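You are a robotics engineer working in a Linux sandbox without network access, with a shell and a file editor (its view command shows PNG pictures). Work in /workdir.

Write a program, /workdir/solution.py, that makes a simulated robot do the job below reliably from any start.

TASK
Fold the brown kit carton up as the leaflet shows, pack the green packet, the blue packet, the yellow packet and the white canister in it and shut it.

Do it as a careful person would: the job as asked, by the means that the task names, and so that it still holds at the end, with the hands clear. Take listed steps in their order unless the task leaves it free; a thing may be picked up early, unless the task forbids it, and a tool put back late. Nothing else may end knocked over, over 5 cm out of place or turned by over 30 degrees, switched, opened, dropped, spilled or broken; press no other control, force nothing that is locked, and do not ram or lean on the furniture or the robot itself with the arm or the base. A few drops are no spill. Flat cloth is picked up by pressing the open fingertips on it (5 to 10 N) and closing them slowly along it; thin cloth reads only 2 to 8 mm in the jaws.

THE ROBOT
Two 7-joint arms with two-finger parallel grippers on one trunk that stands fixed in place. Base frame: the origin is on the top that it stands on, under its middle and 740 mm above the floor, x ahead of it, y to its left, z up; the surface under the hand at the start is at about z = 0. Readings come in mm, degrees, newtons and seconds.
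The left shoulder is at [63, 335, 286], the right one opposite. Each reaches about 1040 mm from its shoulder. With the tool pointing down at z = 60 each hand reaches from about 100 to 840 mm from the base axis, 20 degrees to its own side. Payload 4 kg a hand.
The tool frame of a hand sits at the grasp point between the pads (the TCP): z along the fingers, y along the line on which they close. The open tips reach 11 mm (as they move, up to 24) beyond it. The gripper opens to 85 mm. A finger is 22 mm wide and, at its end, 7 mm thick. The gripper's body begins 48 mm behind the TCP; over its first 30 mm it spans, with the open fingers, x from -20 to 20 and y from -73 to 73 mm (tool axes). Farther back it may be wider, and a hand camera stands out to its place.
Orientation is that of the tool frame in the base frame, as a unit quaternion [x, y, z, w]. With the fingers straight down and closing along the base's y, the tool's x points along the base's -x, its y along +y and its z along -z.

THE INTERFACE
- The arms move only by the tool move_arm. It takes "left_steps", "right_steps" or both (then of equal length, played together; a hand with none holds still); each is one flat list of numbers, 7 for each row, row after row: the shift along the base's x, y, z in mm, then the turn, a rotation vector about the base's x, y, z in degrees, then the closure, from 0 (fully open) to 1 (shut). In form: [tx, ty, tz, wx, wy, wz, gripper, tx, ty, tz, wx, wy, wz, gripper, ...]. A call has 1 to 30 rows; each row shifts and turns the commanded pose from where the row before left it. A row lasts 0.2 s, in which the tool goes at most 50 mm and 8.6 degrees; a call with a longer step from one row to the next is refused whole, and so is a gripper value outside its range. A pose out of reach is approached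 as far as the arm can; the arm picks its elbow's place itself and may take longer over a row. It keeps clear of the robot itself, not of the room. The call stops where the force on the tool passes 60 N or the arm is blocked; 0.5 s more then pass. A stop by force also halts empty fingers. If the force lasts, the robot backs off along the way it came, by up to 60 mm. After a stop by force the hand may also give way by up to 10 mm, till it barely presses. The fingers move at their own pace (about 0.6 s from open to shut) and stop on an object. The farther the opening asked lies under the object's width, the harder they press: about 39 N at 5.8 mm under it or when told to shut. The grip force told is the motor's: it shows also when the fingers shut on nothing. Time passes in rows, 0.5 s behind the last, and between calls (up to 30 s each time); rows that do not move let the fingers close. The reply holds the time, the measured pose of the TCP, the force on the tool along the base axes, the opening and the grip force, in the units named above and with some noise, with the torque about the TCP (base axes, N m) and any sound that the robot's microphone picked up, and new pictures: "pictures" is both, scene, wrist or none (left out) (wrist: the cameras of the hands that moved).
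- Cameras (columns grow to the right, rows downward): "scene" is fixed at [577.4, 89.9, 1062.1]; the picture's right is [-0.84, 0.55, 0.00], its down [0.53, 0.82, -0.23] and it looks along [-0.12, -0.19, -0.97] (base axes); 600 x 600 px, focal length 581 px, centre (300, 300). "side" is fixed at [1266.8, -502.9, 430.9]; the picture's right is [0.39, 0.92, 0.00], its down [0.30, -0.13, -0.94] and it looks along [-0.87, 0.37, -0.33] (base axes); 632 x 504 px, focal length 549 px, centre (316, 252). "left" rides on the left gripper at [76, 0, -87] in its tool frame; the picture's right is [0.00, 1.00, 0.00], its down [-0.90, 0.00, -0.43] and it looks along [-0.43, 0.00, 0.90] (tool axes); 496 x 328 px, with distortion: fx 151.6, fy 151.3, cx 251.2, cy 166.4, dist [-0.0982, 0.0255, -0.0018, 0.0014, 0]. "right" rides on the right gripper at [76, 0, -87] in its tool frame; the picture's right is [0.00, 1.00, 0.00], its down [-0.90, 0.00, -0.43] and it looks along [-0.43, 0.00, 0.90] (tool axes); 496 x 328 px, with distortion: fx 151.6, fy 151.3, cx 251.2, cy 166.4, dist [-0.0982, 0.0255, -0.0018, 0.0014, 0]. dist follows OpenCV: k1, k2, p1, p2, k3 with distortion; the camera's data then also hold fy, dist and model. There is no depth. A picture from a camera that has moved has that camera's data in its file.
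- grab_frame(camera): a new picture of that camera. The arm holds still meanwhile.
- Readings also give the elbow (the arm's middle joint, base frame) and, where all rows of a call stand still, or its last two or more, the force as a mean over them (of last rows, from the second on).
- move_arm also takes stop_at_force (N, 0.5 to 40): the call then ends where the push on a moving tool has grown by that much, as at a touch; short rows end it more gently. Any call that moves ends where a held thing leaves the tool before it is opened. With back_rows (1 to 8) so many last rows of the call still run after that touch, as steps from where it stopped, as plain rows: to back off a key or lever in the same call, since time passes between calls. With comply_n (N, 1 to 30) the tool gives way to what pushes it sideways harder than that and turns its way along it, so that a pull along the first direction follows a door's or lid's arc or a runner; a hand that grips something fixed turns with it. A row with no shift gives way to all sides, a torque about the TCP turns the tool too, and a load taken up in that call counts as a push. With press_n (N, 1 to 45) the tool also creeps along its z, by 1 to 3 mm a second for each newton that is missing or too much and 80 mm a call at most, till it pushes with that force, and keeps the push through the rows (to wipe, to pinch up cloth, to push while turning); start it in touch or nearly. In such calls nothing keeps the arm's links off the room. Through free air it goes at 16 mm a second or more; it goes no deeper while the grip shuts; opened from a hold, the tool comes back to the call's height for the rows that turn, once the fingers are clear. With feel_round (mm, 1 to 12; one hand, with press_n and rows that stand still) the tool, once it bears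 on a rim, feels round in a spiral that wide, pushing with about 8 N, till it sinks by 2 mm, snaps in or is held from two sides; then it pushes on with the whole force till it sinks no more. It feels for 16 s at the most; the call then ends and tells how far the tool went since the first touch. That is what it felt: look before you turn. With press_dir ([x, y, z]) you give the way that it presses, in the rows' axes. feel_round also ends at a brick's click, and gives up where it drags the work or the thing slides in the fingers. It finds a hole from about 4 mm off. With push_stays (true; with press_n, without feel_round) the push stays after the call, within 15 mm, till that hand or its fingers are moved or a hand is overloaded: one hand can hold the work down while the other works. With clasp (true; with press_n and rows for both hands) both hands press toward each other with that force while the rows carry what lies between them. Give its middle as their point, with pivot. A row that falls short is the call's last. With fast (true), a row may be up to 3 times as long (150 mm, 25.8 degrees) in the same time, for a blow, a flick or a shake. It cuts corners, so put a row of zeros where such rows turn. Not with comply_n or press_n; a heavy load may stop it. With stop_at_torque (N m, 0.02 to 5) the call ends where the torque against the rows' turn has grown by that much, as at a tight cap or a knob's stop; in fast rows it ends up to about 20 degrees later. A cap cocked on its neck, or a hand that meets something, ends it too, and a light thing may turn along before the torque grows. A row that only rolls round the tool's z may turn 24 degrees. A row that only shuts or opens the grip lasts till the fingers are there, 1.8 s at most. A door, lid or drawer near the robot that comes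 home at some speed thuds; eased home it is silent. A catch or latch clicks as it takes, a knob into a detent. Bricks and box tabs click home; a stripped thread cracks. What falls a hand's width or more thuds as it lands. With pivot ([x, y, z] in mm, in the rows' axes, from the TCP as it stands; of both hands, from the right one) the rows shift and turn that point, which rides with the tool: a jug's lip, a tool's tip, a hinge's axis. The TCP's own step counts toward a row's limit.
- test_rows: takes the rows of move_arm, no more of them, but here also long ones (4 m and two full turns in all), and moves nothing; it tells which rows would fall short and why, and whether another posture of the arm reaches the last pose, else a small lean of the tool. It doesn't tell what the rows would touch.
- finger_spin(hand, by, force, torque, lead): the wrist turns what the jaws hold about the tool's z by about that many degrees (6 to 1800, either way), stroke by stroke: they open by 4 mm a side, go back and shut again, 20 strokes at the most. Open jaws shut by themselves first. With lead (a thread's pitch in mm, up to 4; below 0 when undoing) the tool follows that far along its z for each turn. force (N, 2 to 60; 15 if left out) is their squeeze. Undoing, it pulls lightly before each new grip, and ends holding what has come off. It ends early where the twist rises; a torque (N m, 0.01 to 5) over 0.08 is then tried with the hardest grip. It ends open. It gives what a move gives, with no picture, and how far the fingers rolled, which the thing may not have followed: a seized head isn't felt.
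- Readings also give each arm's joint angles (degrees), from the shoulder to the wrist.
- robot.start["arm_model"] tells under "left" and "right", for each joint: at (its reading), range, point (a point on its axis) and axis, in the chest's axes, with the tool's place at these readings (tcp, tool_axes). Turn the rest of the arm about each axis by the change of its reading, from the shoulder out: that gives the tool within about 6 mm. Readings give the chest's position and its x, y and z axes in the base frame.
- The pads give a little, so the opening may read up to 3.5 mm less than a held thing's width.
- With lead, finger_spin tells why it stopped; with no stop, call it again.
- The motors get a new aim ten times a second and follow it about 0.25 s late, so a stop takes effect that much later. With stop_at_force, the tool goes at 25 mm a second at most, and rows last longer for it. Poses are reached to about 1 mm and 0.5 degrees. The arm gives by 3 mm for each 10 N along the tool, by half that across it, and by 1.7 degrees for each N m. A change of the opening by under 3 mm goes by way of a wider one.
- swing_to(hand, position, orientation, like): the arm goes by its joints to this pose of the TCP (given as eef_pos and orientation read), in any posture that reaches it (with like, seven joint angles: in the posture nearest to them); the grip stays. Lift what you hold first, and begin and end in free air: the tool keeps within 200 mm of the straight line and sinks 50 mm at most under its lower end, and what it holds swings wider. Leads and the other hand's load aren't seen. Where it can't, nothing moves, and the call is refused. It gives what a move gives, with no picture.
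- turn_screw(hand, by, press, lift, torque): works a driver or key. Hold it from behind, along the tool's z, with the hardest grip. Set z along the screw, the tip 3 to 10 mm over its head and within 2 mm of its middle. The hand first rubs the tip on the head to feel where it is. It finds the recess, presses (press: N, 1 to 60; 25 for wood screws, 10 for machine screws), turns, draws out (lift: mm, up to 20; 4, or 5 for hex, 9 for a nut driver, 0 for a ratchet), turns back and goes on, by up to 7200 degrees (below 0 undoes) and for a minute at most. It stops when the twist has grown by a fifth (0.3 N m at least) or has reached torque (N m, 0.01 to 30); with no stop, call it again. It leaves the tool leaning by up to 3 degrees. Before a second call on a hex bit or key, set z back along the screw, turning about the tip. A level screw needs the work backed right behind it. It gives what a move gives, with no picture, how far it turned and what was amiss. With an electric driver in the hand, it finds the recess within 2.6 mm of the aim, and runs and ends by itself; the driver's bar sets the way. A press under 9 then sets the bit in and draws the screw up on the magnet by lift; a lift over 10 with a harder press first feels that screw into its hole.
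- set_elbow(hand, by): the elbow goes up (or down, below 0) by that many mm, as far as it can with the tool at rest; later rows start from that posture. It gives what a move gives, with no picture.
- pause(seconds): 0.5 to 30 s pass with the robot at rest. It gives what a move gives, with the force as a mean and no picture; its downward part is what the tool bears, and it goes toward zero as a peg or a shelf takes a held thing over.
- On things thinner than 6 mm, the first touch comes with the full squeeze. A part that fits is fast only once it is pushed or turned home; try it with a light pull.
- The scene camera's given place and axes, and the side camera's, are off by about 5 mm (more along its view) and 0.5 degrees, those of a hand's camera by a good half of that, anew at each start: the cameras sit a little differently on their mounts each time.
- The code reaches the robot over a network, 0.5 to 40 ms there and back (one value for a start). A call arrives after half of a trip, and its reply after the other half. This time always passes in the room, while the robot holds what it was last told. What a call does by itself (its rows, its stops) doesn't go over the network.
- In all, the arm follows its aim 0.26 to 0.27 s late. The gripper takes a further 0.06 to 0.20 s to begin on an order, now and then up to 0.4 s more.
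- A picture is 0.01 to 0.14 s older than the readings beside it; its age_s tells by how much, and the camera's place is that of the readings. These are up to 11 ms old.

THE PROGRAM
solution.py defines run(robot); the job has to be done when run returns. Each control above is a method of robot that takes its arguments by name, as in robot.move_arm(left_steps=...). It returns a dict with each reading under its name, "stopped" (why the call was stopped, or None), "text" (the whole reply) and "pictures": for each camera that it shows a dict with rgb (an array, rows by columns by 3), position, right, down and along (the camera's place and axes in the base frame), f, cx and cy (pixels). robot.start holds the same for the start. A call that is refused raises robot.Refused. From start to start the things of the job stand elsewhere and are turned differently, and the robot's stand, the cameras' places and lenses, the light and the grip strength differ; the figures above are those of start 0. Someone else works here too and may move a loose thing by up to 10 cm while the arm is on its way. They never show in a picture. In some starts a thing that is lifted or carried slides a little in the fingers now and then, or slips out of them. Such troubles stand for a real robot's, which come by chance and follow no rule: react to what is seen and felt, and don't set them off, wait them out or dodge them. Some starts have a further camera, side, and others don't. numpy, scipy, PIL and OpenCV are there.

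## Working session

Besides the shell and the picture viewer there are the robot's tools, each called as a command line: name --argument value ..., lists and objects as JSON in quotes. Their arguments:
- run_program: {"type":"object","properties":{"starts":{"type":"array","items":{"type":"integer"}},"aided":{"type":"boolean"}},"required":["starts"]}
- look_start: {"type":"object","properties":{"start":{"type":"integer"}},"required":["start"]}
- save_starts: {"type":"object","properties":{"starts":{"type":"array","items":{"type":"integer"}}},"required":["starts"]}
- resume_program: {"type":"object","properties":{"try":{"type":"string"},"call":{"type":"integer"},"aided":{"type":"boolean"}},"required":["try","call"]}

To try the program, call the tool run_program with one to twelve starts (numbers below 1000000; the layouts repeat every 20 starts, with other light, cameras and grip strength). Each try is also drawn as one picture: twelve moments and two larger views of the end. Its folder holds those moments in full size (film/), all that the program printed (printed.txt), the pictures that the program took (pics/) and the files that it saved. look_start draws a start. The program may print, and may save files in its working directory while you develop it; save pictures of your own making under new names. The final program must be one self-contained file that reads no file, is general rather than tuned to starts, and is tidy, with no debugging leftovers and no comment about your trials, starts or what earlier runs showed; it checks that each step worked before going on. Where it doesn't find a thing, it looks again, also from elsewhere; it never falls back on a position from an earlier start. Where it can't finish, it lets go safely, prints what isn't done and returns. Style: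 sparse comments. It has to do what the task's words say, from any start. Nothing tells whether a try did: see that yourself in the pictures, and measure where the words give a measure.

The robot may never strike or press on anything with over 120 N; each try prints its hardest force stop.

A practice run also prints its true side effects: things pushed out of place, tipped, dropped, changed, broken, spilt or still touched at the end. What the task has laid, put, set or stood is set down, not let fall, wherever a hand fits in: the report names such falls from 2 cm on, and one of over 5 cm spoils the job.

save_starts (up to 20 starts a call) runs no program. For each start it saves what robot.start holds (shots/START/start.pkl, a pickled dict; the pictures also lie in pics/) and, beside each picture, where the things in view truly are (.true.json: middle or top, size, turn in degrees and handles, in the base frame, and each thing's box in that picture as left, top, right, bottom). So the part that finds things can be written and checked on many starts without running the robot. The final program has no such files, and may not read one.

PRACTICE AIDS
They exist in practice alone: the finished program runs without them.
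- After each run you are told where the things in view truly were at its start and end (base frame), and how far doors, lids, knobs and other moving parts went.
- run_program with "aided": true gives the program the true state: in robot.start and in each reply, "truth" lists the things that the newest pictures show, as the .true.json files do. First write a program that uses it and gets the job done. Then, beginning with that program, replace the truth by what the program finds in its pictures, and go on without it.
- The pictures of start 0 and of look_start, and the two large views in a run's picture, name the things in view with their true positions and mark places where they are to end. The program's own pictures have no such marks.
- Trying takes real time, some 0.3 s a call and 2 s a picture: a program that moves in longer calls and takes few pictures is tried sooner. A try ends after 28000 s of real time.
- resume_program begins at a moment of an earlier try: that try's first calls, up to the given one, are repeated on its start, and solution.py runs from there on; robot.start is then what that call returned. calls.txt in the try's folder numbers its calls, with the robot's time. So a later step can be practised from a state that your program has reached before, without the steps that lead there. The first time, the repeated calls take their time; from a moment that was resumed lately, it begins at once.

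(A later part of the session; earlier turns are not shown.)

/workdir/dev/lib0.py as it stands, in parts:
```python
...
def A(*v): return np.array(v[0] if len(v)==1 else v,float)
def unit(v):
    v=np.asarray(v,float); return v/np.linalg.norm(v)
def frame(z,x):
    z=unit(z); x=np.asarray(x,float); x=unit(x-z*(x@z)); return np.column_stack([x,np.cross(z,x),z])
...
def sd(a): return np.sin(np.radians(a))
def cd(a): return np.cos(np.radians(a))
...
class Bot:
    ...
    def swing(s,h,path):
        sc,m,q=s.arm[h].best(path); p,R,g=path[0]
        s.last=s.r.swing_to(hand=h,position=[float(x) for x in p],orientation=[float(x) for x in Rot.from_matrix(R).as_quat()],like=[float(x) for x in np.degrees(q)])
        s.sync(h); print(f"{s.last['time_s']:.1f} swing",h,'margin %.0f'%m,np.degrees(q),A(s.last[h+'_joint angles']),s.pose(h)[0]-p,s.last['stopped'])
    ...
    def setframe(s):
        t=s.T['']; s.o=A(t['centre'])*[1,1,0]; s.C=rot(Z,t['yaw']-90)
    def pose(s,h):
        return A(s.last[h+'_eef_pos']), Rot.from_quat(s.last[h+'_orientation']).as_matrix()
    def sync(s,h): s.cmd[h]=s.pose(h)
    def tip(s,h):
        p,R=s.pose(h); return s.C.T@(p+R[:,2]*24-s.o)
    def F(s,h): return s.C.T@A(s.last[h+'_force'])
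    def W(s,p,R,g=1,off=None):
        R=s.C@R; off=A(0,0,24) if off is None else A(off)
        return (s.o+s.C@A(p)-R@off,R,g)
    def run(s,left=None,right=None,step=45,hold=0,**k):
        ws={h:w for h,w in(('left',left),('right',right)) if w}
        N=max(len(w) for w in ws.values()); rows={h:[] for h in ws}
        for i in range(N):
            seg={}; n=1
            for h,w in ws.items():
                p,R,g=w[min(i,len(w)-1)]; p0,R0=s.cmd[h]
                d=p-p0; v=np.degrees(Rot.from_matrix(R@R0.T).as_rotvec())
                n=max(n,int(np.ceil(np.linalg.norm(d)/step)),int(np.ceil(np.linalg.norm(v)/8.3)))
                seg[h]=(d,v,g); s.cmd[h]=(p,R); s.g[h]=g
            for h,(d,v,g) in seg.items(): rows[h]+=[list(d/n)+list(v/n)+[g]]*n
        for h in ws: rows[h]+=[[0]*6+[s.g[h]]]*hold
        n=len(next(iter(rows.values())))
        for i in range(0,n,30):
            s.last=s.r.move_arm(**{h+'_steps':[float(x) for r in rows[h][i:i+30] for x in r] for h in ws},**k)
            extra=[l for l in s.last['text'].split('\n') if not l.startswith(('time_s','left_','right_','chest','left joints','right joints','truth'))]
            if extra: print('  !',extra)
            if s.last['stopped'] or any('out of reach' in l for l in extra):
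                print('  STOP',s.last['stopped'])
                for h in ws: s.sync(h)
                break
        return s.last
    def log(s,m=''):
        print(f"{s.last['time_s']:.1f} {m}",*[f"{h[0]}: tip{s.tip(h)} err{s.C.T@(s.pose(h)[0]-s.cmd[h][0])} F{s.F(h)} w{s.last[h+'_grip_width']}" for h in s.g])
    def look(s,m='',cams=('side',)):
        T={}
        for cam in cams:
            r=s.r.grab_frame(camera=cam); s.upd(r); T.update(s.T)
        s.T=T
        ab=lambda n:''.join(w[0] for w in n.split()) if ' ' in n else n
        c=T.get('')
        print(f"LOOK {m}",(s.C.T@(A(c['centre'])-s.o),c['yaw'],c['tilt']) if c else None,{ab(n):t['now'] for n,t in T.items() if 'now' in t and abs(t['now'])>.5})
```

View /workdir/runs/004_start12/film.png

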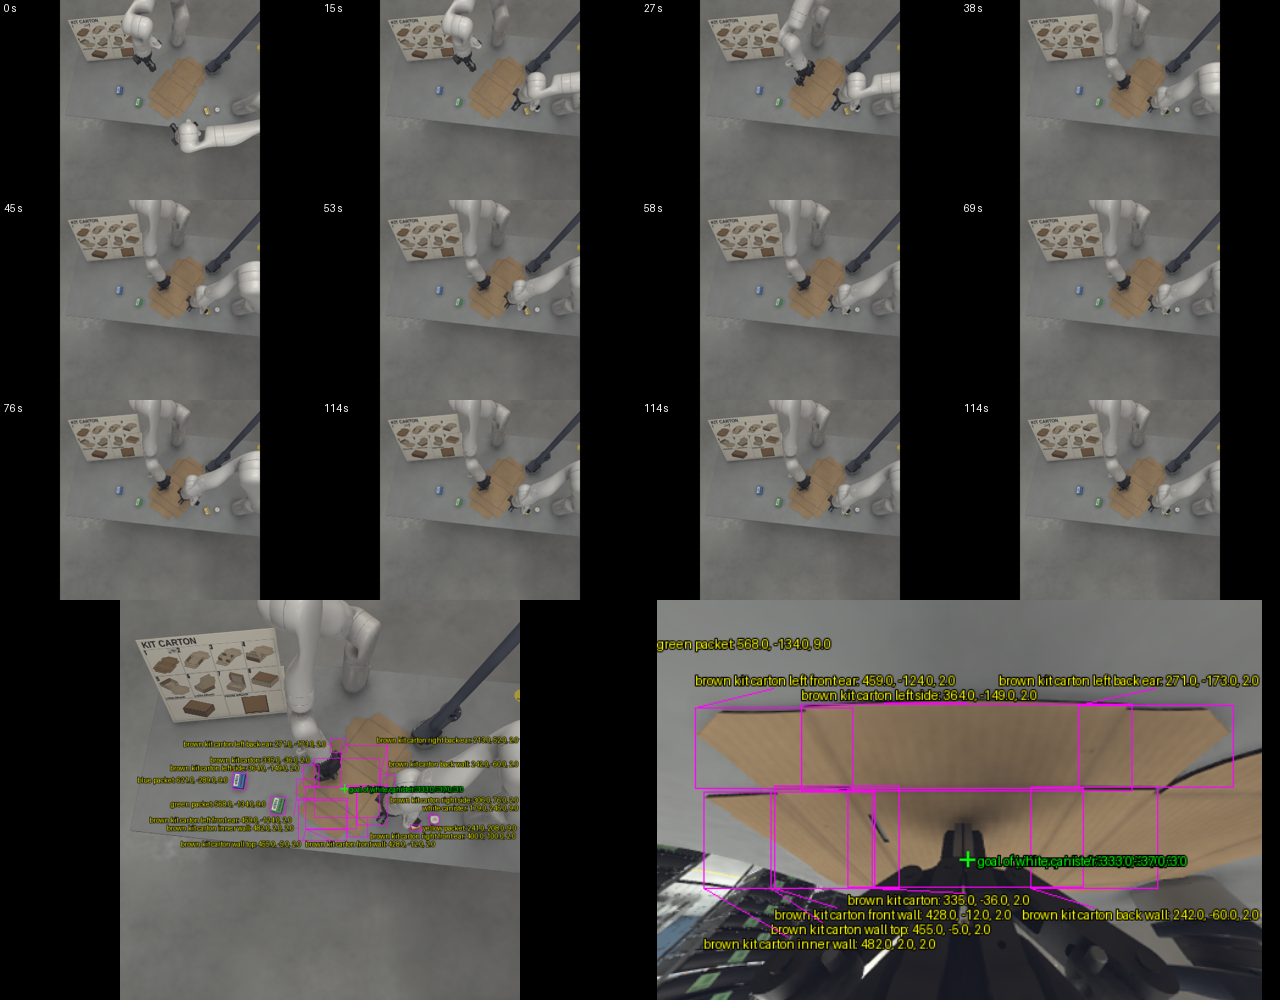

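```bash
cd /workdir; python3 - <<'E'
s=open('dev/lib0.py').read()
s=s.replace("'truth'))]","'truth','stopped in'))]").replace("print('  STOP',s.last['stopped'])","print('  STOP',str(s.last['stopped'])[:60])")
s=s.replace("""    def log(s,m=''):
        print(f"{s.last['time_s']:.1f} {m}",*[f"{h[0]}: tip{s.tip(h)} err{s.C.T@(s.pose(h)[0]-s.cmd[h][0])} F{s.F(h)} w{s.last[h+'_grip_width']}" for h in s.g])""",
"""    def log(s,m='',hs='lr'):
        print(f"{s.last['time_s']:.0f} {m}",*[f"{h[0]}:{s.tip(h)} e{s.C.T@(s.pose(h)[0]-s.cmd[h][0])} F{s.F(h)}"+(f" w{s.last[h+'_grip_width']}" if s.last[h+'_grip_width']>.5 else '') for h in s.g if h[0] in hs])""")
s=s.replace("""(s.C.T@(A(c['centre'])-s.o),c['yaw'],c['tilt']) if c else None,{ab(n):t['now'] for n,t in T.items() if 'now' in t and abs(t['now'])>.5})""",
"""*((s.C.T@(A(c['centre'])-s.o),c['yaw'],c['tilt']) if c else ()),' '.join(f"{ab(n)}={t['now']:.0f}" for n,t in sorted(T.items()) if 'now' in t and abs(t['now'])>.5))""")
open('dev/lib0.py','w').write(s)
E
cat > dev/e2.py <<'E'
def run(robot):
    b=Bot(robot); b.setframe(); W=b.W
    RL=frame(-Z,Y); RR=frame(unit(-Z+.4*Y),-Y)
    PL=[W([0,160,200],RL),W([0,160,20],RL),W([0,70,30],RL)]; PR=[W([0,-50,200],RR),W([0,-50,20],RR)]
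    b.swing('left',PL); b.swing('right',PR)
    b.run(left=PL[:2],right=PR)
    b.run(left=[W([0,158,.7],RL)],right=[W([0,-50,3],RR)],step=5,hold=2); b.log('base')
    b.run(left=[W([0,145,.7],RL)],step=1,stop_at_force=3); b.log('edge')
    t=b.tip('left'); r=t[1]-11-91.5-1
    b.run(left=[W([0,91.5+11+r,t[2]],RL)],hold=3); b.log('pre')
    for a0,a1 in((0,10),(10,30),(30,60),(60,90)):
        b.run(left=[W([0,91.5+11+r*cd(a),t[2]+r*sd(a)-(10*(a-45)/45 if a>45 else 0)],RL) for a in np.arange(a0+2.5,a1+.1,2.5)],hold=2); b.log(a1); b.look()
    b.run(left=[W([0,160,35],RL)],step=10); b.look('released')
    robot.pause(seconds=10); b.look('10s')
    for yy in(80,70,60):
        b.run(left=[W([0,yy+11,30],RL)],step=10,hold=2); b.log(yy,'l'); b.look()
        b.run(left=[W([0,160,30],RL)],step=10); b.look('released')
    robot.pause(seconds=30); b.look('30s',('side','left','scene'))
E
cat dev/lib0.py dev/kin.py dev/e2.py > solution.py
```

```text
(no output)
```

run_program --starts '[12]' --aided true

```text
start 12: the program ran to its end; ended at 104 s after 34 calls; force stops 0; side effects: kit carton is still touched; picture: runs/005_start12/film.png
truly, at the start (base frame, mm): brown kit carton middle [335.0, -37.0, 2.0], turned 104.0 degrees; green packet middle [568.0, -134.0, 9.0], turned 37.0 degrees; brown kit carton inside top [333.0, -37.0, 3.0], turned 104.0 degrees; blue packet middle [621.0, -289.0, 9.0], turned 44.0 degrees; yellow packet middle [241.0, 208.0, 9.0], turned 68.0 degrees; white canister middle [179.0, 245.0, 9.0], turned -37.0 degrees; brown kit carton right front ear middle [401.0, 100.0, 2.0], turned to -0.0 degrees (shut 90.0, open 0.0); brown kit carton inner wall middle [482.0, 1.0, 2.0], turned to -0.0 degrees (shut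 90.0, open 0.0); brown kit carton wall top middle [455.0, -6.0, 2.0], turned to -0.0 degrees (shut 90.0, open 0.0); brown kit carton front wall middle [428.0, -13.0, 2.0], turned to -0.0 degrees (shut 90.0, open 0.0); brown kit carton right side middle [306.0, 76.0, 2.0], turned to 0.0 degrees (shut 90.0, open 0.0); brown kit carton left side middle [364.0, -149.0, 2.0], turned to 0.0 degrees (shut 90.0, open 0.0); brown kit carton left front ear middle [458.0, -125.0, 2.0], turned to -0.0 degrees (shut 90.0, open 0.0); brown kit carton left back ear middle [271.0, -173.0, 2.0], turned to 0.0 degrees (shut 90.0, open 0.0); brown kit carton right back ear middle [214.0, 52.0, 2.0], turned to 0.0 degrees (shut 90.0, open 0.0); brown kit carton back wall middle [242.0, -61.0, 2.0], turned to -0.0 degrees (shut 90.0, open 0.0)
truly, at the end (base frame, mm): brown kit carton middle [335.0, -37.0, 2.0], turned 104.0 degrees; green packet middle [568.0, -134.0, 9.0], turned 37.0 degrees; brown kit carton inside top [334.0, -38.0, 3.0], turned 104.0 degrees; blue packet middle [621.0, -289.0, 9.0], turned 44.0 degrees; yellow packet middle [241.0, 208.0, 9.0], turned 68.0 degrees; white canister middle [179.0, 245.0, 9.0], turned -37.0 degrees; brown kit carton left side middle [364.0, -150.0, 2.0], turned to 0.0 degrees (shut 90.0, open 0.0); brown kit carton right side middle [307.0, 75.0, 2.0], turned to 0.2 degrees (shut 90.0, open 0.0); brown kit carton left back ear middle [271.0, -173.0, 2.0], turned to 0.0 degrees (shut 90.0, open 0.0); brown kit carton left front ear middle [458.0, -126.0, 2.0], turned to -0.0 degrees (shut 90.0, open 0.0); brown kit carton front wall middle [429.0, -14.0, 2.0], turned to 0.0 degrees (shut 90.0, open 0.0); brown kit carton back wall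 middle [242.0, -61.0, 2.0], turned to 0.0 degrees (shut 90.0, open 0.0); brown kit carton right back ear middle [214.0, 52.0, 2.0], turned to 0.0 degrees (shut 90.0, open 0.0); brown kit carton right front ear middle [402.0, 99.0, 2.0], turned to 0.0 degrees (shut 90.0, open 0.0); brown kit carton wall top middle [456.0, -7.0, 2.0], turned to -0.0 degrees (shut 90.0, open 0.0); brown kit carton inner wall middle [482.0, 0.0, 2.0], turned to -0.0 degrees (shut 90.0, open 0.0)
truly, parts that move: brown kit carton right front ear turns from 90 (shut) to 0 (open) degrees: -0 at the start, -0 to -0 on the way, 0 at the end; brown kit carton inner wall turns from 90 (shut) to 0 (open) degrees: -0 at the start, -0 to -0 on the way, -0 at the end; brown kit carton wall top turns from 90 (shut) to 0 (open) degrees: -0 at the start, -0 to -0 on the way, -0 at the end; brown kit carton front wall turns from 90 (shut) to 0 (open) degrees: -0 at the start, -0 to -0 on the way, 0 at the end; brown kit carton right side turns from 90 (shut) to 0 (open) degrees: 0 at the start, 0 to 0.2 on the way, 0.2 at the end; brown kit carton left side turns from 90 (shut) to 0 (open) degrees: 0 at the start, 0 to 0 on the way, 0 at the end; brown kit carton left front ear turns from 90 (shut) to 0 (open) degrees: -0 at the start, -0 to -0 on the way, -0 at the end; brown kit carton left back ear turns from 90 (shut) to 0 (open) degrees: 0 at the start, 0 to 0 on the way, 0 at the end
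15.4 swing left margin 15 [  41.6    7.2    0.   115.5    0.    57.3 -145.6] [  40.3    7.4   -1.5  115.3    0.3   57.5 -145.9] [0.2 0.3 0.2] None
27.4 swing right margin 19 [ 21.2  12.1   0.  114.5 -27.2  53.7 -80.9] [ 20.2  12.1  -1.1 114.6 -27.1  53.5 -81. ] [-0.3  0.4 -0.1] None
31 base l:[ -0.6 157.    0. ] e[-0.7 -1.  -0.7] F[ 0.4 -0.3 -0.4] r:[  1.  -50.7   6.7] e[ 0.9 -0.6  3.7] F[-0.8 -0.9  8.5]
  STOP stopped in row 10 (left hand): the force on the tool changed
33 edge l:[ -0.8 151.4   0.1] e[0. 0. 0.] F[ 0.3 -1.   0.1] r:[  1. -51.   7.] e[ 1.1 -0.9  4. ] F[ 0.3 -1.3  2. ]
35 pre l:[  0.3 150.8   0.7] e[0.2 0.4 0.6] F[-0.1  1.6 -0.2] r:[  0.9 -50.8   7. ] e[ 0.9 -0.7  4. ] F[-0.3  0.4  1.1]
36 10 l:[  0.8 149.7   8.8] e[0.8 0.1 0.4] F[ 0.1 -0.2  0. ] r:[  0.9 -50.8   7. ] e[ 0.9 -0.7  4. ] F[ 0.2 -1.2  1.2]
LOOK  [0. 0. 2.] 104.0 0 
39 30 l:[  0.4 143.9  25.3] e[ 0.3 -0.   1.2] F[-0.  -0.6  0.1] r:[  0.9 -50.8   7. ] e[ 0.9 -0.7  4. ] F[0.2 0.  1.9]
LOOK  [0. 0. 2.] 104.0 0 
42 60 l:[  0.5 126.9  39.1] e[0.4 0.5 0.8] F[-0.1 -0.5  1. ] r:[  0.9 -50.8   7. ] e[ 0.9 -0.7  4. ] F[-0.1 -0.4  1.5]
LOOK  [0. 0. 2.] 104.0 0 
46 90 l:[  0.4 102.3  38.7] e[ 0.3 -0.1  0.7] F[-0.4 -0.  -0.1] r:[  0.9 -50.8   7. ] e[ 0.9 -0.7  4. ] F[0.4 0.4 1.4]
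LOOK  [0. 0. 2.] 104.0 0 
LOOK released [0. 0. 2.] 104.0 0 
LOOK 10s [0. 0. 2.] 104.0 0 
61 80 l:[ 0.4 90.8 31.2] e[ 0.3 -0.2  1.2] F[0.6 0.6 0. ]
LOOK  [0. 0. 2.] 104.0 0 
LOOK released [0. 0. 2.] 104.0 0 
65 70 l:[ 0.5 80.4 30.9] e[ 0.4 -0.6  0.9] F[0.7 0.1 1.7]
LOOK  [0. 0. 2.] 104.0 0 
LOOK released [0. 0. 2.] 104.0 0 
71 60 l:[ 0.4 70.9 30.7] e[ 0.5 -0.1  0.7] F[ 0.4 -0.3  0.4]
LOOK  [0. 0. 2.] 104.0 0 
LOOK released [0. 0. 2.] 104.0 0 
LOOK 30s [0. 0. 2.] 104.0 0
```

```bash
cd /workdir; cat > dev/e2.py <<'E'
def run(robot):
    b=Bot(robot); b.setframe(); W=b.W
    RL=frame(-Z,Y); RR=frame(unit(-Z+.4*Y),-Y)
    PL=[W([0,160,200],RL),W([0,160,20],RL),W([0,70,30],RL)]; PR=[W([0,-50,200],RR),W([0,-50,20],RR)]
    b.swing('left',PL); b.swing('right',PR)
    b.run(left=PL[:2],right=PR)
    b.run(left=[W([0,156,1.2],RL)],right=[W([0,-50,8],RR)],step=5,hold=2); b.log('base')
    b.last=robot.move_arm(right_steps=[0,0,0,0,0,0,1]*8,press_n=20,push_stays=True,press_dir=[0,0,-1]); b.log('press')
    d=[float(x) for x in b.C@-Y]
    b.last=robot.move_arm(left_steps=[0,0,0,0,0,0,1]*8+[0,0,1,0,0,0,1]*12,press_n=5,press_dir=d); b.log('lift'); b.look(); print(b.last['text'][-400:])
    b.sync('left'); t=b.tip('left'); r=np.hypot(t[1]-11-91.5,t[2]-.5); a00=np.degrees(np.arctan2(t[2]-.5,t[1]-11-91.5))
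    for a0,a1 in((a00,30),(30,60),(60,90)):
        b.run(left=[W([0,91.5+11+r*cd(a),.5+r*sd(a)-(10*(a-45)/45 if a>45 else 0)],RL) for a in np.arange(a0+2.5,a1+.1,2.5)],hold=2); b.log(a1); b.look()
    b.run(left=[W([0,160,35],RL)],step=10); b.look('released')
    robot.pause(seconds=10); b.look('10s')
    for yy in(80,70,60):
        b.run(left=[W([0,yy+11,30],RL)],step=10,hold=2); b.log(yy,'l'); b.look()
        b.run(left=[W([0,160,30],RL)],step=10); b.look('released')
    robot.pause(seconds=30); b.look('30s',('side','left','scene'))
E
cat dev/lib0.py dev/kin.py dev/e2.py > solution.py
```

```text
(no output)
```

run_program --starts '[12]' --aided true

```text
start 12: the program ran to its end; ended at 104 s after 33 calls; force stops 0; side effects: kit carton is still touched; picture: runs/006_start12/film.png
truly, at the start (base frame, mm): brown kit carton middle [335.0, -37.0, 2.0], turned 104.0 degrees; green packet middle [568.0, -134.0, 9.0], turned 37.0 degrees; brown kit carton inside top [333.0, -37.0, 3.0], turned 104.0 degrees; blue packet middle [621.0, -289.0, 9.0], turned 44.0 degrees; yellow packet middle [241.0, 208.0, 9.0], turned 68.0 degrees; white canister middle [179.0, 245.0, 9.0], turned -37.0 degrees; brown kit carton right front ear middle [401.0, 100.0, 2.0], turned to -0.0 degrees (shut 90.0, open 0.0); brown kit carton inner wall middle [482.0, 1.0, 2.0], turned to -0.0 degrees (shut 90.0, open 0.0); brown kit carton wall top middle [455.0, -6.0, 2.0], turned to -0.0 degrees (shut 90.0, open 0.0); brown kit carton front wall middle [428.0, -13.0, 2.0], turned to -0.0 degrees (shut 90.0, open 0.0); brown kit carton right side middle [306.0, 76.0, 2.0], turned to 0.0 degrees (shut 90.0, open 0.0); brown kit carton left side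 middle [364.0, -149.0, 2.0], turned to 0.0 degrees (shut 90.0, open 0.0); brown kit carton left front ear middle [458.0, -125.0, 2.0], turned to -0.0 degrees (shut 90.0, open 0.0); brown kit carton left back ear middle [271.0, -173.0, 2.0], turned to 0.0 degrees (shut 90.0, open 0.0); brown kit carton right back ear middle [214.0, 52.0, 2.0], turned to 0.0 degrees (shut 90.0, open 0.0); brown kit carton back wall middle [242.0, -61.0, 2.0], turned to -0.0 degrees (shut 90.0, open 0.0)
truly, at the end (base frame, mm): brown kit carton middle [335.0, -36.0, 2.0], turned 104.0 degrees; green packet middle [568.0, -134.0, 9.0], turned 37.0 degrees; brown kit carton inside top [334.0, -37.0, 3.0], turned 104.0 degrees; blue packet middle [621.0, -289.0, 9.0], turned 44.0 degrees; yellow packet middle [241.0, 208.0, 9.0], turned 68.0 degrees; white canister middle [179.0, 245.0, 9.0], turned -37.0 degrees; brown kit carton left side middle [364.0, -149.0, 2.0], turned to 0.1 degrees (shut 90.0, open 0.0); brown kit carton right side middle [306.0, 76.0, 2.0], turned to 0.2 degrees (shut 90.0, open 0.0); brown kit carton left back ear middle [272.0, -173.0, 2.0], turned to 0.1 degrees (shut 90.0, open 0.0); brown kit carton left front ear middle [459.0, -124.0, 2.0], turned to 0.0 degrees (shut 90.0, open 0.0); brown kit carton front wall middle [429.0, -12.0, 2.0], turned to 0.0 degrees (shut 90.0, open 0.0); brown kit carton back wall middle [242.0, -60.0, 2.0], turned to 0.1 degrees (shut 90.0, open 0.0); brown kit carton right front ear middle [401.0, 100.0, 2.0], turned to -0.0 degrees (shut 90.0, open 0.0); brown kit carton right back ear middle [214.0, 52.0, 2.0], turned to 0.0 degrees (shut 90.0, open 0.0); brown kit carton wall top middle [456.0, -5.0, 2.0], turned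 to -0.0 degrees (shut 90.0, open 0.0); brown kit carton inner wall middle [482.0, 1.0, 2.0], turned to -0.0 degrees (shut 90.0, open 0.0)
truly, parts that move: brown kit carton right front ear turns from 90 (shut) to 0 (open) degrees: -0 at the start, -0 to -0 on the way, -0 at the end; brown kit carton inner wall turns from 90 (shut) to 0 (open) degrees: -0 at the start, -0 to -0 on the way, -0 at the end; brown kit carton wall top turns from 90 (shut) to 0 (open) degrees: -0 at the start, -0 to -0 on the way, -0 at the end; brown kit carton front wall turns from 90 (shut) to 0 (open) degrees: -0 at the start, -0 to -0 on the way, 0 at the end; brown kit carton right side turns from 90 (shut) to 0 (open) degrees: 0 at the start, 0 to 0.2 on the way, 0.2 at the end; brown kit carton left side turns from 90 (shut) to 0 (open) degrees: 0 at the start, 0 to 0.1 on the way, 0.1 at the end; brown kit carton left front ear turns from 90 (shut) to 0 (open) degrees: -0 at the start, -0 to -0 on the way, 0 at the end; brown kit carton left back ear turns from 90 (shut) to 0 (open) degrees: 0 at the start, 0 to 0.1 on the way, 0.1 at the end
15.4 swing left margin 15 [  41.6    7.2    0.   115.5    0.    57.3 -145.6] [  39.7    7.5   -2.3  115.2    0.6   57.5 -146.2] [ 0.6 -0.  -0.3] None
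27.5 swing right margin 19 [ 21.2  12.1   0.  114.5 -27.2  53.7 -80.9] [ 19.8  12.3  -1.5 114.2 -26.8  54.  -81.3] [-0.3 -0.1  0.5] None
31 base l:[ -1.6 155.5   0.8] e[-1.6 -0.3 -0.4] F[ 0.4 -0.3 -0.4] r:[  0.9 -50.1   7.6] e[ 0.7 -0.1 -0.4] F[ 0.2 -0.   0.4]
33 press l:[ -1.6 155.4   0.9] e[-1.5 -0.4 -0.3] F[ 0.1 -0.2 -0.1] r:[  1.1 -50.2   6.4] e[ 0.9 -0.2 -1.6] F[-3.  -2.2 20.9]
38 lift l:[ -1.1 145.   13.1] e[ -1.  -10.8  11.9] F[0.8 0.1 0. ] r:[  1.1 -50.2   6.3] e[ 0.9 -0.2 -1.7] F[-3.  -0.6 20.5]
LOOK  [0. 0. 2.] 104.0 0 

right_still pressing with: 20
right_wrist_torque: [-0.09, 0.07, -0.02]
right_grip_width: 0.0
right_gripper_force: 27.4
right_joint angles: [10.4, 38.9, -14.8, 126.8, -46.7, 17.0, -52.6]
right_elbow: [320.8, -288.7, 616.3]
left joints allow a turn about the tool's z of: [360.0, -100.0]
chest position: [-0.2, -0.1, 285.7]
chest axes: [[1.0, 0.0, 0.0002], [0.0, 1.0, -0.0001], [-0.0002, 0.0001, 1.0]]
40 30 l:[ -0.3 141.7  22.1] e[-0.4  0.3  0.1] F[ 0.1 -0.2  0. ] r:[  1.1 -50.2   6.3] e[ 0.9 -0.2 -1.7] F[-2.2 -2.1 20.6]
LOOK  [0. 0. 2.] 104.0 0 
43 60 l:[  0.6 125.7  35.3] e[ 0.6  0.9 -0.3] F[-0.  -0.6  0.1] r:[  1.2 -50.1   6.3] e[ 1.1 -0.1 -1.7] F[-1.7 -1.  21.4]
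LOOK  [0. 0. 2.] 104.0 0 
46 90 l:[ -0.2 103.   34.6] e[-0.2  0.4 -0.2] F[-0.5  0.1 -1. ] r:[  1.2 -50.1   6.3] e[ 1.1 -0.1 -1.7] F[-2.6 -0.8 20.9]
LOOK  [0. 0. 2.] 104.0 0 
LOOK released [0. 0. 2.] 104.0 0 
LOOK 10s [0. 0. 2.] 104.0 0 
61 80 l:[ 0.8 91.4 29.7] e[ 0.8  0.3 -0.3] F[-0.5  0.4 -0.8]
LOOK  [0. 0. 2.] 104.0 0 
LOOK released [0. 0. 2.] 104.0 0 
66 70 l:[-0.3 81.5 30.3] e[-0.3  0.4  0.3] F[ 0.2 -0.9  0.1]
LOOK  [0. 0. 2.] 104.0 0 
LOOK released [0.2 1.  2. ] 104.0 0 
71 60 l:[ 0.2 71.4 29.8] e[ 0.1  0.3 -0.2] F[-0.6  0.1 -1.1]
LOOK  [0.2 1.  2. ] 104.0 0 
LOOK released [0.2 1.  2. ] 104.0 0 
LOOK 30s [0.2 1.  2. ] 104.0 0
```

```bash
cd /workdir; cat > dev/e2.py <<'E'
def run(robot):
    b=Bot(robot); b.setframe(); W=b.W
    RL=frame(-Z,Y); RR=frame(unit(-Z+.4*Y),-Y)
    PL=[W([0,160,200],RL),W([0,160,20],RL),W([0,70,30],frame(-Z,X))]; PR=[W([0,-50,200],RR),W([0,-50,20],RR)]
    b.swing('left',PL); b.swing('right',PR)
    b.run(left=PL[:2],right=PR)
    b.run(left=[W([0,156,1.2],RL)],right=[W([0,-50,8],RR)],step=5,hold=2)
    b.last=robot.move_arm(right_steps=[0,0,0,0,0,0,1]*8,press_n=35,push_stays=True,press_dir=[0,0,-1])
    d=[float(x) for x in b.C@-Y]
    for name,R,g,off,F in(('narrow',RL,1,[-11,0,24],12),('back',frame(-Z,X),1,[0,7,24],12),('pad',frame(-Z,X),0,[0,-42.5,11],5),('pad',frame(-Z,X),0,[0,-42.5,11],12)):
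        b.run(left=[W([0,146,30],R,g,off)],hold=3); b.run(left=[W([0,146,10],R,g,off),W([0,144,.7],R,g,off)],step=5,hold=2)
        b.last=robot.move_arm(left_steps=[0,0,0,0,0,0,g]*10,press_n=F,press_dir=d,push_stays=True)
        out=[]
        for i in range(8):
            p,Rm=b.pose('left'); t=b.C.T@(p+Rm@A(off)-b.o); out.append(f"{t[1:]}F{b.F('left')[1:]}")
            b.last=robot.move_arm(left_steps=[0,0,.7 if i<5 else 2,0,0,0,g]+[0,0,0,0,0,0,g]*3)
        print(name,F,*out); b.look(); b.sync('left'); b.run(left=[W([0,150,30],R,g,off)])
E
cat dev/lib0.py dev/kin.py dev/e2.py > solution.py
```

```text
(no output)
```

run_program --starts '[12]' --aided true

```text
start 12: the program ran to its end; ended at 107 s after 57 calls; force stops 0; side effects: kit carton is still touched; picture: runs/007_start12/film.png
truly, at the start (base frame, mm): brown kit carton middle [335.0, -37.0, 2.0], turned 104.0 degrees; green packet middle [568.0, -134.0, 9.0], turned 37.0 degrees; brown kit carton inside top [333.0, -37.0, 3.0], turned 104.0 degrees; blue packet middle [621.0, -289.0, 9.0], turned 44.0 degrees; yellow packet middle [241.0, 208.0, 9.0], turned 68.0 degrees; white canister middle [179.0, 245.0, 9.0], turned -37.0 degrees; brown kit carton right front ear middle [401.0, 100.0, 2.0], turned to -0.0 degrees (shut 90.0, open 0.0); brown kit carton inner wall middle [482.0, 1.0, 2.0], turned to -0.0 degrees (shut 90.0, open 0.0); brown kit carton wall top middle [455.0, -6.0, 2.0], turned to -0.0 degrees (shut 90.0, open 0.0); brown kit carton front wall middle [428.0, -13.0, 2.0], turned to -0.0 degrees (shut 90.0, open 0.0); brown kit carton right side middle [306.0, 76.0, 2.0], turned to 0.0 degrees (shut 90.0, open 0.0); brown kit carton left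 side middle [364.0, -149.0, 2.0], turned to 0.0 degrees (shut 90.0, open 0.0); brown kit carton left front ear middle [458.0, -125.0, 2.0], turned to -0.0 degrees (shut 90.0, open 0.0); brown kit carton left back ear middle [271.0, -173.0, 2.0], turned to 0.0 degrees (shut 90.0, open 0.0); brown kit carton right back ear middle [214.0, 52.0, 2.0], turned to 0.0 degrees (shut 90.0, open 0.0); brown kit carton back wall middle [242.0, -61.0, 2.0], turned to -0.0 degrees (shut 90.0, open 0.0)
truly, at the end (base frame, mm): brown kit carton middle [336.0, -37.0, 2.0], turned 105.0 degrees; green packet middle [568.0, -134.0, 9.0], turned 37.0 degrees; brown kit carton inside top [334.0, -37.0, 3.0], turned 105.0 degrees; blue packet middle [621.0, -289.0, 9.0], turned 44.0 degrees; yellow packet middle [241.0, 208.0, 9.0], turned 68.0 degrees; white canister middle [179.0, 245.0, 9.0], turned -37.0 degrees; brown kit carton right side middle [306.0, 75.0, 2.0], turned to 0.0 degrees (shut 90.0, open 0.0); brown kit carton left side middle [365.0, -149.0, 2.0], turned to 0.2 degrees (shut 90.0, open 0.0); brown kit carton right back ear middle [213.0, 50.0, 2.0], turned to 0.1 degrees (shut 90.0, open 0.0); brown kit carton right front ear middle [400.0, 100.0, 2.0], turned to -0.0 degrees (shut 90.0, open 0.0); brown kit carton left back ear middle [273.0, -174.0, 2.0], turned to 0.2 degrees (shut 90.0, open 0.0); brown kit carton left front ear middle [460.0, -124.0, 2.0], turned to 0.0 degrees (shut 90.0, open 0.0); brown kit carton front wall middle [429.0, -12.0, 2.0], turned to 0.0 degrees (shut 90.0, open 0.0); brown kit carton back wall middle [243.0, -62.0, 2.0], turned to 0.1 degrees (shut 90.0, open 0.0); brown kit carton wall top middle [456.0, -5.0, 2.0], turned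 to -0.0 degrees (shut 90.0, open 0.0); brown kit carton inner wall middle [482.0, 2.0, 2.0], turned to -0.0 degrees (shut 90.0, open 0.0)
truly, parts that move: brown kit carton right front ear turns from 90 (shut) to 0 (open) degrees: -0 at the start, -0 to -0 on the way, -0 at the end; brown kit carton inner wall turns from 90 (shut) to 0 (open) degrees: -0 at the start, -0 to -0 on the way, -0 at the end; brown kit carton wall top turns from 90 (shut) to 0 (open) degrees: -0 at the start, -0 to -0 on the way, -0 at the end; brown kit carton front wall turns from 90 (shut) to 0 (open) degrees: -0 at the start, -0 to -0 on the way, 0 at the end; brown kit carton right side turns from 90 (shut) to 0 (open) degrees: 0 at the start, 0 to 8.7 on the way, 0 at the end; brown kit carton left side turns from 90 (shut) to 0 (open) degrees: 0 at the start, 0 to 0.2 on the way, 0.2 at the end; brown kit carton left front ear turns from 90 (shut) to 0 (open) degrees: -0 at the start, -0 to -0 on the way, 0 at the end; brown kit carton left back ear turns from 90 (shut) to 0 (open) degrees: 0 at the start, 0 to 0.2 on the way, 0.2 at the end
15.4 swing left margin 15 [  41.6    7.2    0.   115.5    0.    57.3 -145.6] [  39.7    7.5   -2.3  115.2    0.6   57.5 -146.2] [ 0.6 -0.  -0.3] None
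27.5 swing right margin 19 [ 21.2  12.1   0.  114.5 -27.2  53.7 -80.9] [ 19.8  12.3  -1.5 114.2 -26.8  54.  -81.3] [-0.3 -0.1  0.5] None
narrow 12 [140.3   0.8]F[12.   3.1] [140.3   0.9]F[11.9  1.4] [140.2   0.9]F[10.2  0.5] [140.1   1.4]F[10.8  0.6] [140.1   2. ]F[10.3  0.5] [140.1   2.6]F[10.7 -0.4] [139.6   5.3]F[ 9.1 -1.1] [139.4   6.6]F[ 9.1 -1.2]
LOOK  [0. 0. 2.] 105.0 0 rs=9
back 12 [87.7  3.5]F[0.  0.2] [87.2  3.4]F[-0.2  0.9] [86.9  4.8]F[0.6 0. ] [86.9  4.8]F[0.2 0.6] [87.1  6.1]F[0.7 0. ] [87.1  6. ]F[ 1.5 -0.1] [87.3  8.8]F[0.3 0.1] [87.5 11. ]F[-0.6  0. ]
LOOK  [0. 0. 2.] 105.0 0 
pad 5 [139.9   0.8]F[3.2 3.7] [139.9   0.9]F[4.4 2. ] [137.6   2.7]F[0.5 0.6] [137.6   2.8]F[0.  1.1] [137.6   3.8]F[0.1 0.5] [137.6   3.8]F[-0.3 -0.3] [137.6   6. ]F[-0.3  0.1] [137.7   8.2]F[-0.5  0.2]
LOOK  [0. 0. 2.] 105.0 0 
pad 12 [115.5   2.5]F[0.9 2.6] [114.5   2.7]F[3.  3.1] [114.1   2.9]F[-0.2  1. ] [114.1   2.9]F[-0.8  0.1] [113.6   4.1]F[-0.2  0.6] [113.9   5.1]F[-0.2  0. ] [113.8   7.2]F[-0.5  1.1] [114.2   8.3]F[0.8 0.5]
LOOK  [ 1.  -0.2  2. ] 105.0 0
```

```bash
cd /workdir; cat > dev/e2.py <<'E'
def run(robot):
    b=Bot(robot); b.setframe(); W=b.W
    RL=frame(-Z,Y); RR=frame(unit(-Z+.4*Y),-Y)
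    PL=[W([0,160,200],RL),W([0,160,20],RL),W([0,70,30],frame(-Z,X))]; PR=[W([0,-50,200],RR),W([0,-50,20],RR)]
    b.swing('left',PL); b.swing('right',PR)
    b.run(left=PL[:2],right=PR)
    b.run(left=[W([0,156,1.2],RL)],right=[W([0,-50,8],RR)],step=5,hold=2)
    b.last=robot.move_arm(right_steps=[0,0,0,0,0,0,1]*8,press_n=30,push_stays=True,press_dir=[0,0,-1])
    d=[float(x) for x in b.C@-Y]
    b.run(left=[W([0,156,-.3],RL)],hold=2); b.log('down')
    b.last=robot.move_arm(left_steps=[0,0,0,0,0,0,1]*8+[0,0,1,0,0,0,1]*14,press_n=10,press_dir=d,push_stays=True); b.log('lift'); b.look()
    b.sync('left'); t=b.tip('left'); r=np.hypot(t[1]-11-91.5,t[2]); a00=np.degrees(np.arctan2(t[2],t[1]-11-91.5))
    for a0,a1 in((a00,30),(30,45),(45,60),(60,90)):
        b.run(left=[W([0,91.5+11+r*cd(a),r*sd(a)-(10*(a-30)/60 if a>30 else 0)],RL) for a in np.arange(a0+2.5,a1+.1,2.5)],hold=5); b.log(a1,'l'); b.look()
    b.run(left=[W([0,160,35],RL)],step=10); b.look('released')
    robot.pause(seconds=10); b.look('10s')
    for yy in(80,70,60,50,40):
        b.run(left=[W([0,150,20],RL),W([0,yy+11,20],RL)],step=10,hold=5); b.log(yy,'l'); b.look()
        b.run(left=[W([0,160,20],RL)],step=10); b.look('released')
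    robot.pause(seconds=30); b.look('30s');robot.pause(seconds=30); b.look('60s',('side','left','scene'))
E
cat dev/lib0.py dev/kin.py dev/e2.py > solution.py
```

```text
(no output)
```

run_program --starts '[12]' --aided true

```text
start 12: the program ran to its end; ended at 155 s after 46 calls; force stops 0; side effects: kit carton is still touched; picture: runs/008_start12/film.png
truly, at the start (base frame, mm): brown kit carton middle [335.0, -37.0, 2.0], turned 104.0 degrees; green packet middle [568.0, -134.0, 9.0], turned 37.0 degrees; brown kit carton inside top [333.0, -37.0, 3.0], turned 104.0 degrees; blue packet middle [621.0, -289.0, 9.0], turned 44.0 degrees; yellow packet middle [241.0, 208.0, 9.0], turned 68.0 degrees; white canister middle [179.0, 245.0, 9.0], turned -37.0 degrees; brown kit carton right front ear middle [401.0, 100.0, 2.0], turned to -0.0 degrees (shut 90.0, open 0.0); brown kit carton inner wall middle [482.0, 1.0, 2.0], turned to -0.0 degrees (shut 90.0, open 0.0); brown kit carton wall top middle [455.0, -6.0, 2.0], turned to -0.0 degrees (shut 90.0, open 0.0); brown kit carton front wall middle [428.0, -13.0, 2.0], turned to -0.0 degrees (shut 90.0, open 0.0); brown kit carton right side middle [306.0, 76.0, 2.0], turned to 0.0 degrees (shut 90.0, open 0.0); brown kit carton left side middle [364.0, -149.0, 2.0], turned to 0.0 degrees (shut 90.0, open 0.0); brown kit carton left front ear middle [458.0, -125.0, 2.0], turned to -0.0 degrees (shut 90.0, open 0.0); brown kit carton left back ear middle [271.0, -173.0, 2.0], turned to 0.0 degrees (shut 90.0, open 0.0); brown kit carton right back ear middle [214.0, 52.0, 2.0], turned to 0.0 degrees (shut 90.0, open 0.0); brown kit carton back wall middle [242.0, -61.0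, 2.0], turned to -0.0 degrees (shut 90.0, open 0.0)
truly, at the end (base frame, mm): brown kit carton middle [336.0, -37.0, 2.0], turned 105.0 degrees; green packet middle [568.0, -134.0, 9.0], turned 37.0 degrees; brown kit carton inside top [334.0, -37.0, 3.0], turned 105.0 degrees; blue packet middle [621.0, -289.0, 9.0], turned 44.0 degrees; yellow packet middle [241.0, 208.0, 9.0], turned 68.0 degrees; white canister middle [179.0, 245.0, 9.0], turned -37.0 degrees; brown kit carton right side middle [307.0, 75.0, 7.0], turned to 13.7 degrees (shut 90.0, open 0.0); brown kit carton left side middle [365.0, -149.0, 2.0], turned to 0.2 degrees (shut 90.0, open 0.0); brown kit carton right front ear middle [401.0, 100.0, 7.0], turned to -0.0 degrees (shut 90.0, open 0.0); brown kit carton right back ear middle [214.0, 51.0, 7.0], turned to 0.0 degrees (shut 90.0, open 0.0); brown kit carton left back ear middle [273.0, -173.0, 2.0], turned to 0.2 degrees (shut 90.0, open 0.0); brown kit carton front wall middle [429.0, -12.0, 2.0], turned to 0.0 degrees (shut 90.0, open 0.0); brown kit carton left front ear middle [460.0, -124.0, 2.0], turned to 0.0 degrees (shut 90.0, open 0.0); brown kit carton back wall middle [243.0, -61.0, 2.0], turned to 0.1 degrees (shut 90.0, open 0.0); brown kit carton wall top middle [456.0, -5.0, 2.0], turned to -0.0 degrees (shut 90.0, open 0.0); brown kit carton inner wall middle [482.0, 2.0, 2.0], turned to -0.0 degrees (shut 90.0, open 0.0)
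truly, parts that move: brown kit carton right front ear turns from 90 (shut) to 0 (open) degrees: -0 at the start, -0 to -0 on the way, -0 at the end; brown kit carton inner wall turns from 90 (shut) to 0 (open) degrees: -0 at the start, -0 to -0 on the way, -0 at the end; brown kit carton wall top turns from 90 (shut) to 0 (open) degrees: -0 at the start, -0 to -0 on the way, -0 at the end; brown kit carton front wall turns from 90 (shut) to 0 (open) degrees: -0 at the start, -0 to -0 on the way, 0 at the end; brown kit carton right side turns from 90 (shut) to 0 (open) degrees: 0 at the start, 0 to 26 on the way, 13.7 at the end; brown kit carton left side turns from 90 (shut) to 0 (open) degrees: 0 at the start, 0 to 0.2 on the way, 0.2 at the end; brown kit carton left front ear turns from 90 (shut) to 0 (open) degrees: -0 at the start, -0 to -0 on the way, 0 at the end; brown kit carton left back ear turns from 90 (shut) to 0 (open) degrees: 0 at the start, 0 to 0.2 on the way, 0.2 at the end
15.4 swing left margin 15 [  41.6    7.2    0.   115.5    0.    57.3 -145.6] [  40.2    7.5   -1.7  115.3    0.4   57.5 -146.1] [ 0.3 -0.2 -0.3] None
27.4 swing right margin 19 [ 21.2  12.1   0.  114.5 -27.2  53.7 -80.9] [ 19.4  12.2  -2.  114.6 -26.7  53.5 -80.9] [-0.1 -0.7 -0.4] None
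34 down l:[ -0.3 155.5   0.4] e[-0.3 -0.5  0.7] F[-0.1  0.4 -0.6] r:[  0.9 -49.7   6. ] e[ 0.9  0.4 -2. ] F[-4.6 -0.7 31.1]
39 lift l:[ -1.5 149.8  12.1] e[-1.4 -6.5 12.4] F[-0.1  8.  -2. ] r:[  0.9 -50.1   6. ] e[ 0.9 -0.  -2. ] F[-4.  -3.  31.4]
LOOK  [0. 0. 2.] 105.0 0 rs=14
42 30 l:[ -0.9 145.4  23.6] e[-0.9  0.2 -0.3] F[-0.1  8.6  0.6]
LOOK  [0. 0. 2.] 105.0 0 rs=26
45 45 l:[  0.8 131.1  33.8] e[ 0.7 -5.6  1.8] F[-0.3 -0.2  1.2]
LOOK  [0. 0. 2.] 105.0 0 rs=14
48 60 l:[  0.9 121.2  39.2] e[ 0.8 -5.4  1.9] F[ 0.5 -0.4 -0.2]
LOOK  [0. 0. 2.] 105.0 0 rs=14
52 90 l:[ 1.  96.4 41.5] e[ 0.9 -5.8  2.7] F[ 0.  -0.4 -0.4]
LOOK  [0. 0. 2.] 105.0 0 rs=14
LOOK released [0. 0. 2.] 105.0 0 rs=14
LOOK 10s [0. 0. 2.] 105.0 0 rs=14
67 80 l:[ 0.9 84.8 21.9] e[ 0.7 -5.8  1.9] F[-0.  -0.1 -0.3]
LOOK  [0. 0. 2.] 105.0 0 rs=14
LOOK released [0. 0. 2.] 105.0 0 rs=14
72 70 l:[ 0.7 75.  21.8] e[ 0.6 -5.6  1.8] F[1.1 0.1 0.1]
LOOK  [0. 0. 2.] 105.0 0 rs=14
LOOK released [0. 0. 2.] 105.0 0 rs=14
78 60 l:[ 0.7 65.2 22.8] e[ 0.6 -5.4  2.8] F[ 0.3 -0.4  0.8]
LOOK  [0. 0. 2.] 105.0 0 rs=14
LOOK released [0. 0. 2.] 105.0 0 rs=14
84 50 l:[ 0.4 55.6 22.8] e[ 0.3 -5.   2.8] F[-0.5 -0.4 -0.2]
LOOK  [0. 0. 2.] 105.0 0 rs=14
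LOOK released [0. 0. 2.] 105.0 0 rs=14
91 40 l:[ 0.3 44.7 22.1] e[ 0.2 -5.9  2.1] F[-0.3 -0.   0.5]
LOOK  [0. 0. 2.] 105.0 0 rs=14
LOOK released [ 1.  -0.2  2. ] 105.0 0 rs=14
LOOK 30s [ 1.  -0.2  2. ] 105.0 0 rs=14
LOOK 60s [ 1.  -0.2  2. ] 105.0 0 rs=14
```

```bash
cd /workdir; cat > dev/e2.py <<'E'
def run(robot):
    b=Bot(robot); b.setframe(); W=b.W
    RL=frame(-Z,Y); RR=frame(unit(-Z+.4*Y),-Y); off=[-11,0,24]
    PL=[W([0,160,200],RL),W([0,160,20],RL),W([0,70,30],frame(-Z,X))]; PR=[W([0,-50,200],RR),W([0,-50,20],RR)]
    b.swing('left',PL); b.swing('right',PR)
    b.run(left=PL[:2],right=PR)
    b.run(left=[W([0,156,1.2],RL)],right=[W([0,-50,8],RR)],step=5,hold=2)
    b.last=robot.move_arm(right_steps=[0,0,0,0,0,0,1]*8,press_n=30,push_stays=True,press_dir=[0,0,-1])
    E=lambda y,z:W([0,y,z],RL,1,off)
    for y in(143,141,140,139,138):
        b.run(left=[E(y,-.3)],hold=4); b.log(y,'l')
    r=138-91.5
    b.run(left=[E(91.5+r*cd(a),-.3+49*sd(a)) for a in np.arange(2,23,2)],hold=3); b.log('lift','l'); b.look()
    b.run(left=[E(146,14),E(146,2)],step=5,hold=3); b.look('rel')
    for a1 in(45,60,90):
        a0=b.T['right side']['now']
        r=49.3
        b.run(left=[E(91.5+r*cd(a0)+4,max(2,r*sd(a0)-10))]+[E(91.5+r*cd(a)-1,max(2,r*sd(a)-10)) for a in np.arange(a0,a1+.1,3)],step=5,hold=5); b.log(a1,'l'); b.look()
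        b.run(left=[E(146,max(2,r*sd(a0)-10))],step=10); b.look('released')
    robot.pause(seconds=10); b.look('10s')
    for yy in(85,78,70,60):
        b.run(left=[E(120,25),E(yy,25)],step=10,hold=5); b.log(yy,'l'); b.look()
        b.run(left=[E(130,25)],step=10); b.look('released')
    robot.pause(seconds=30); b.look('30s');robot.pause(seconds=30); b.look('60s',('side','left','scene'))
E
cat dev/lib0.py dev/kin.py dev/e2.py > solution.py
```

```text
(no output)
```

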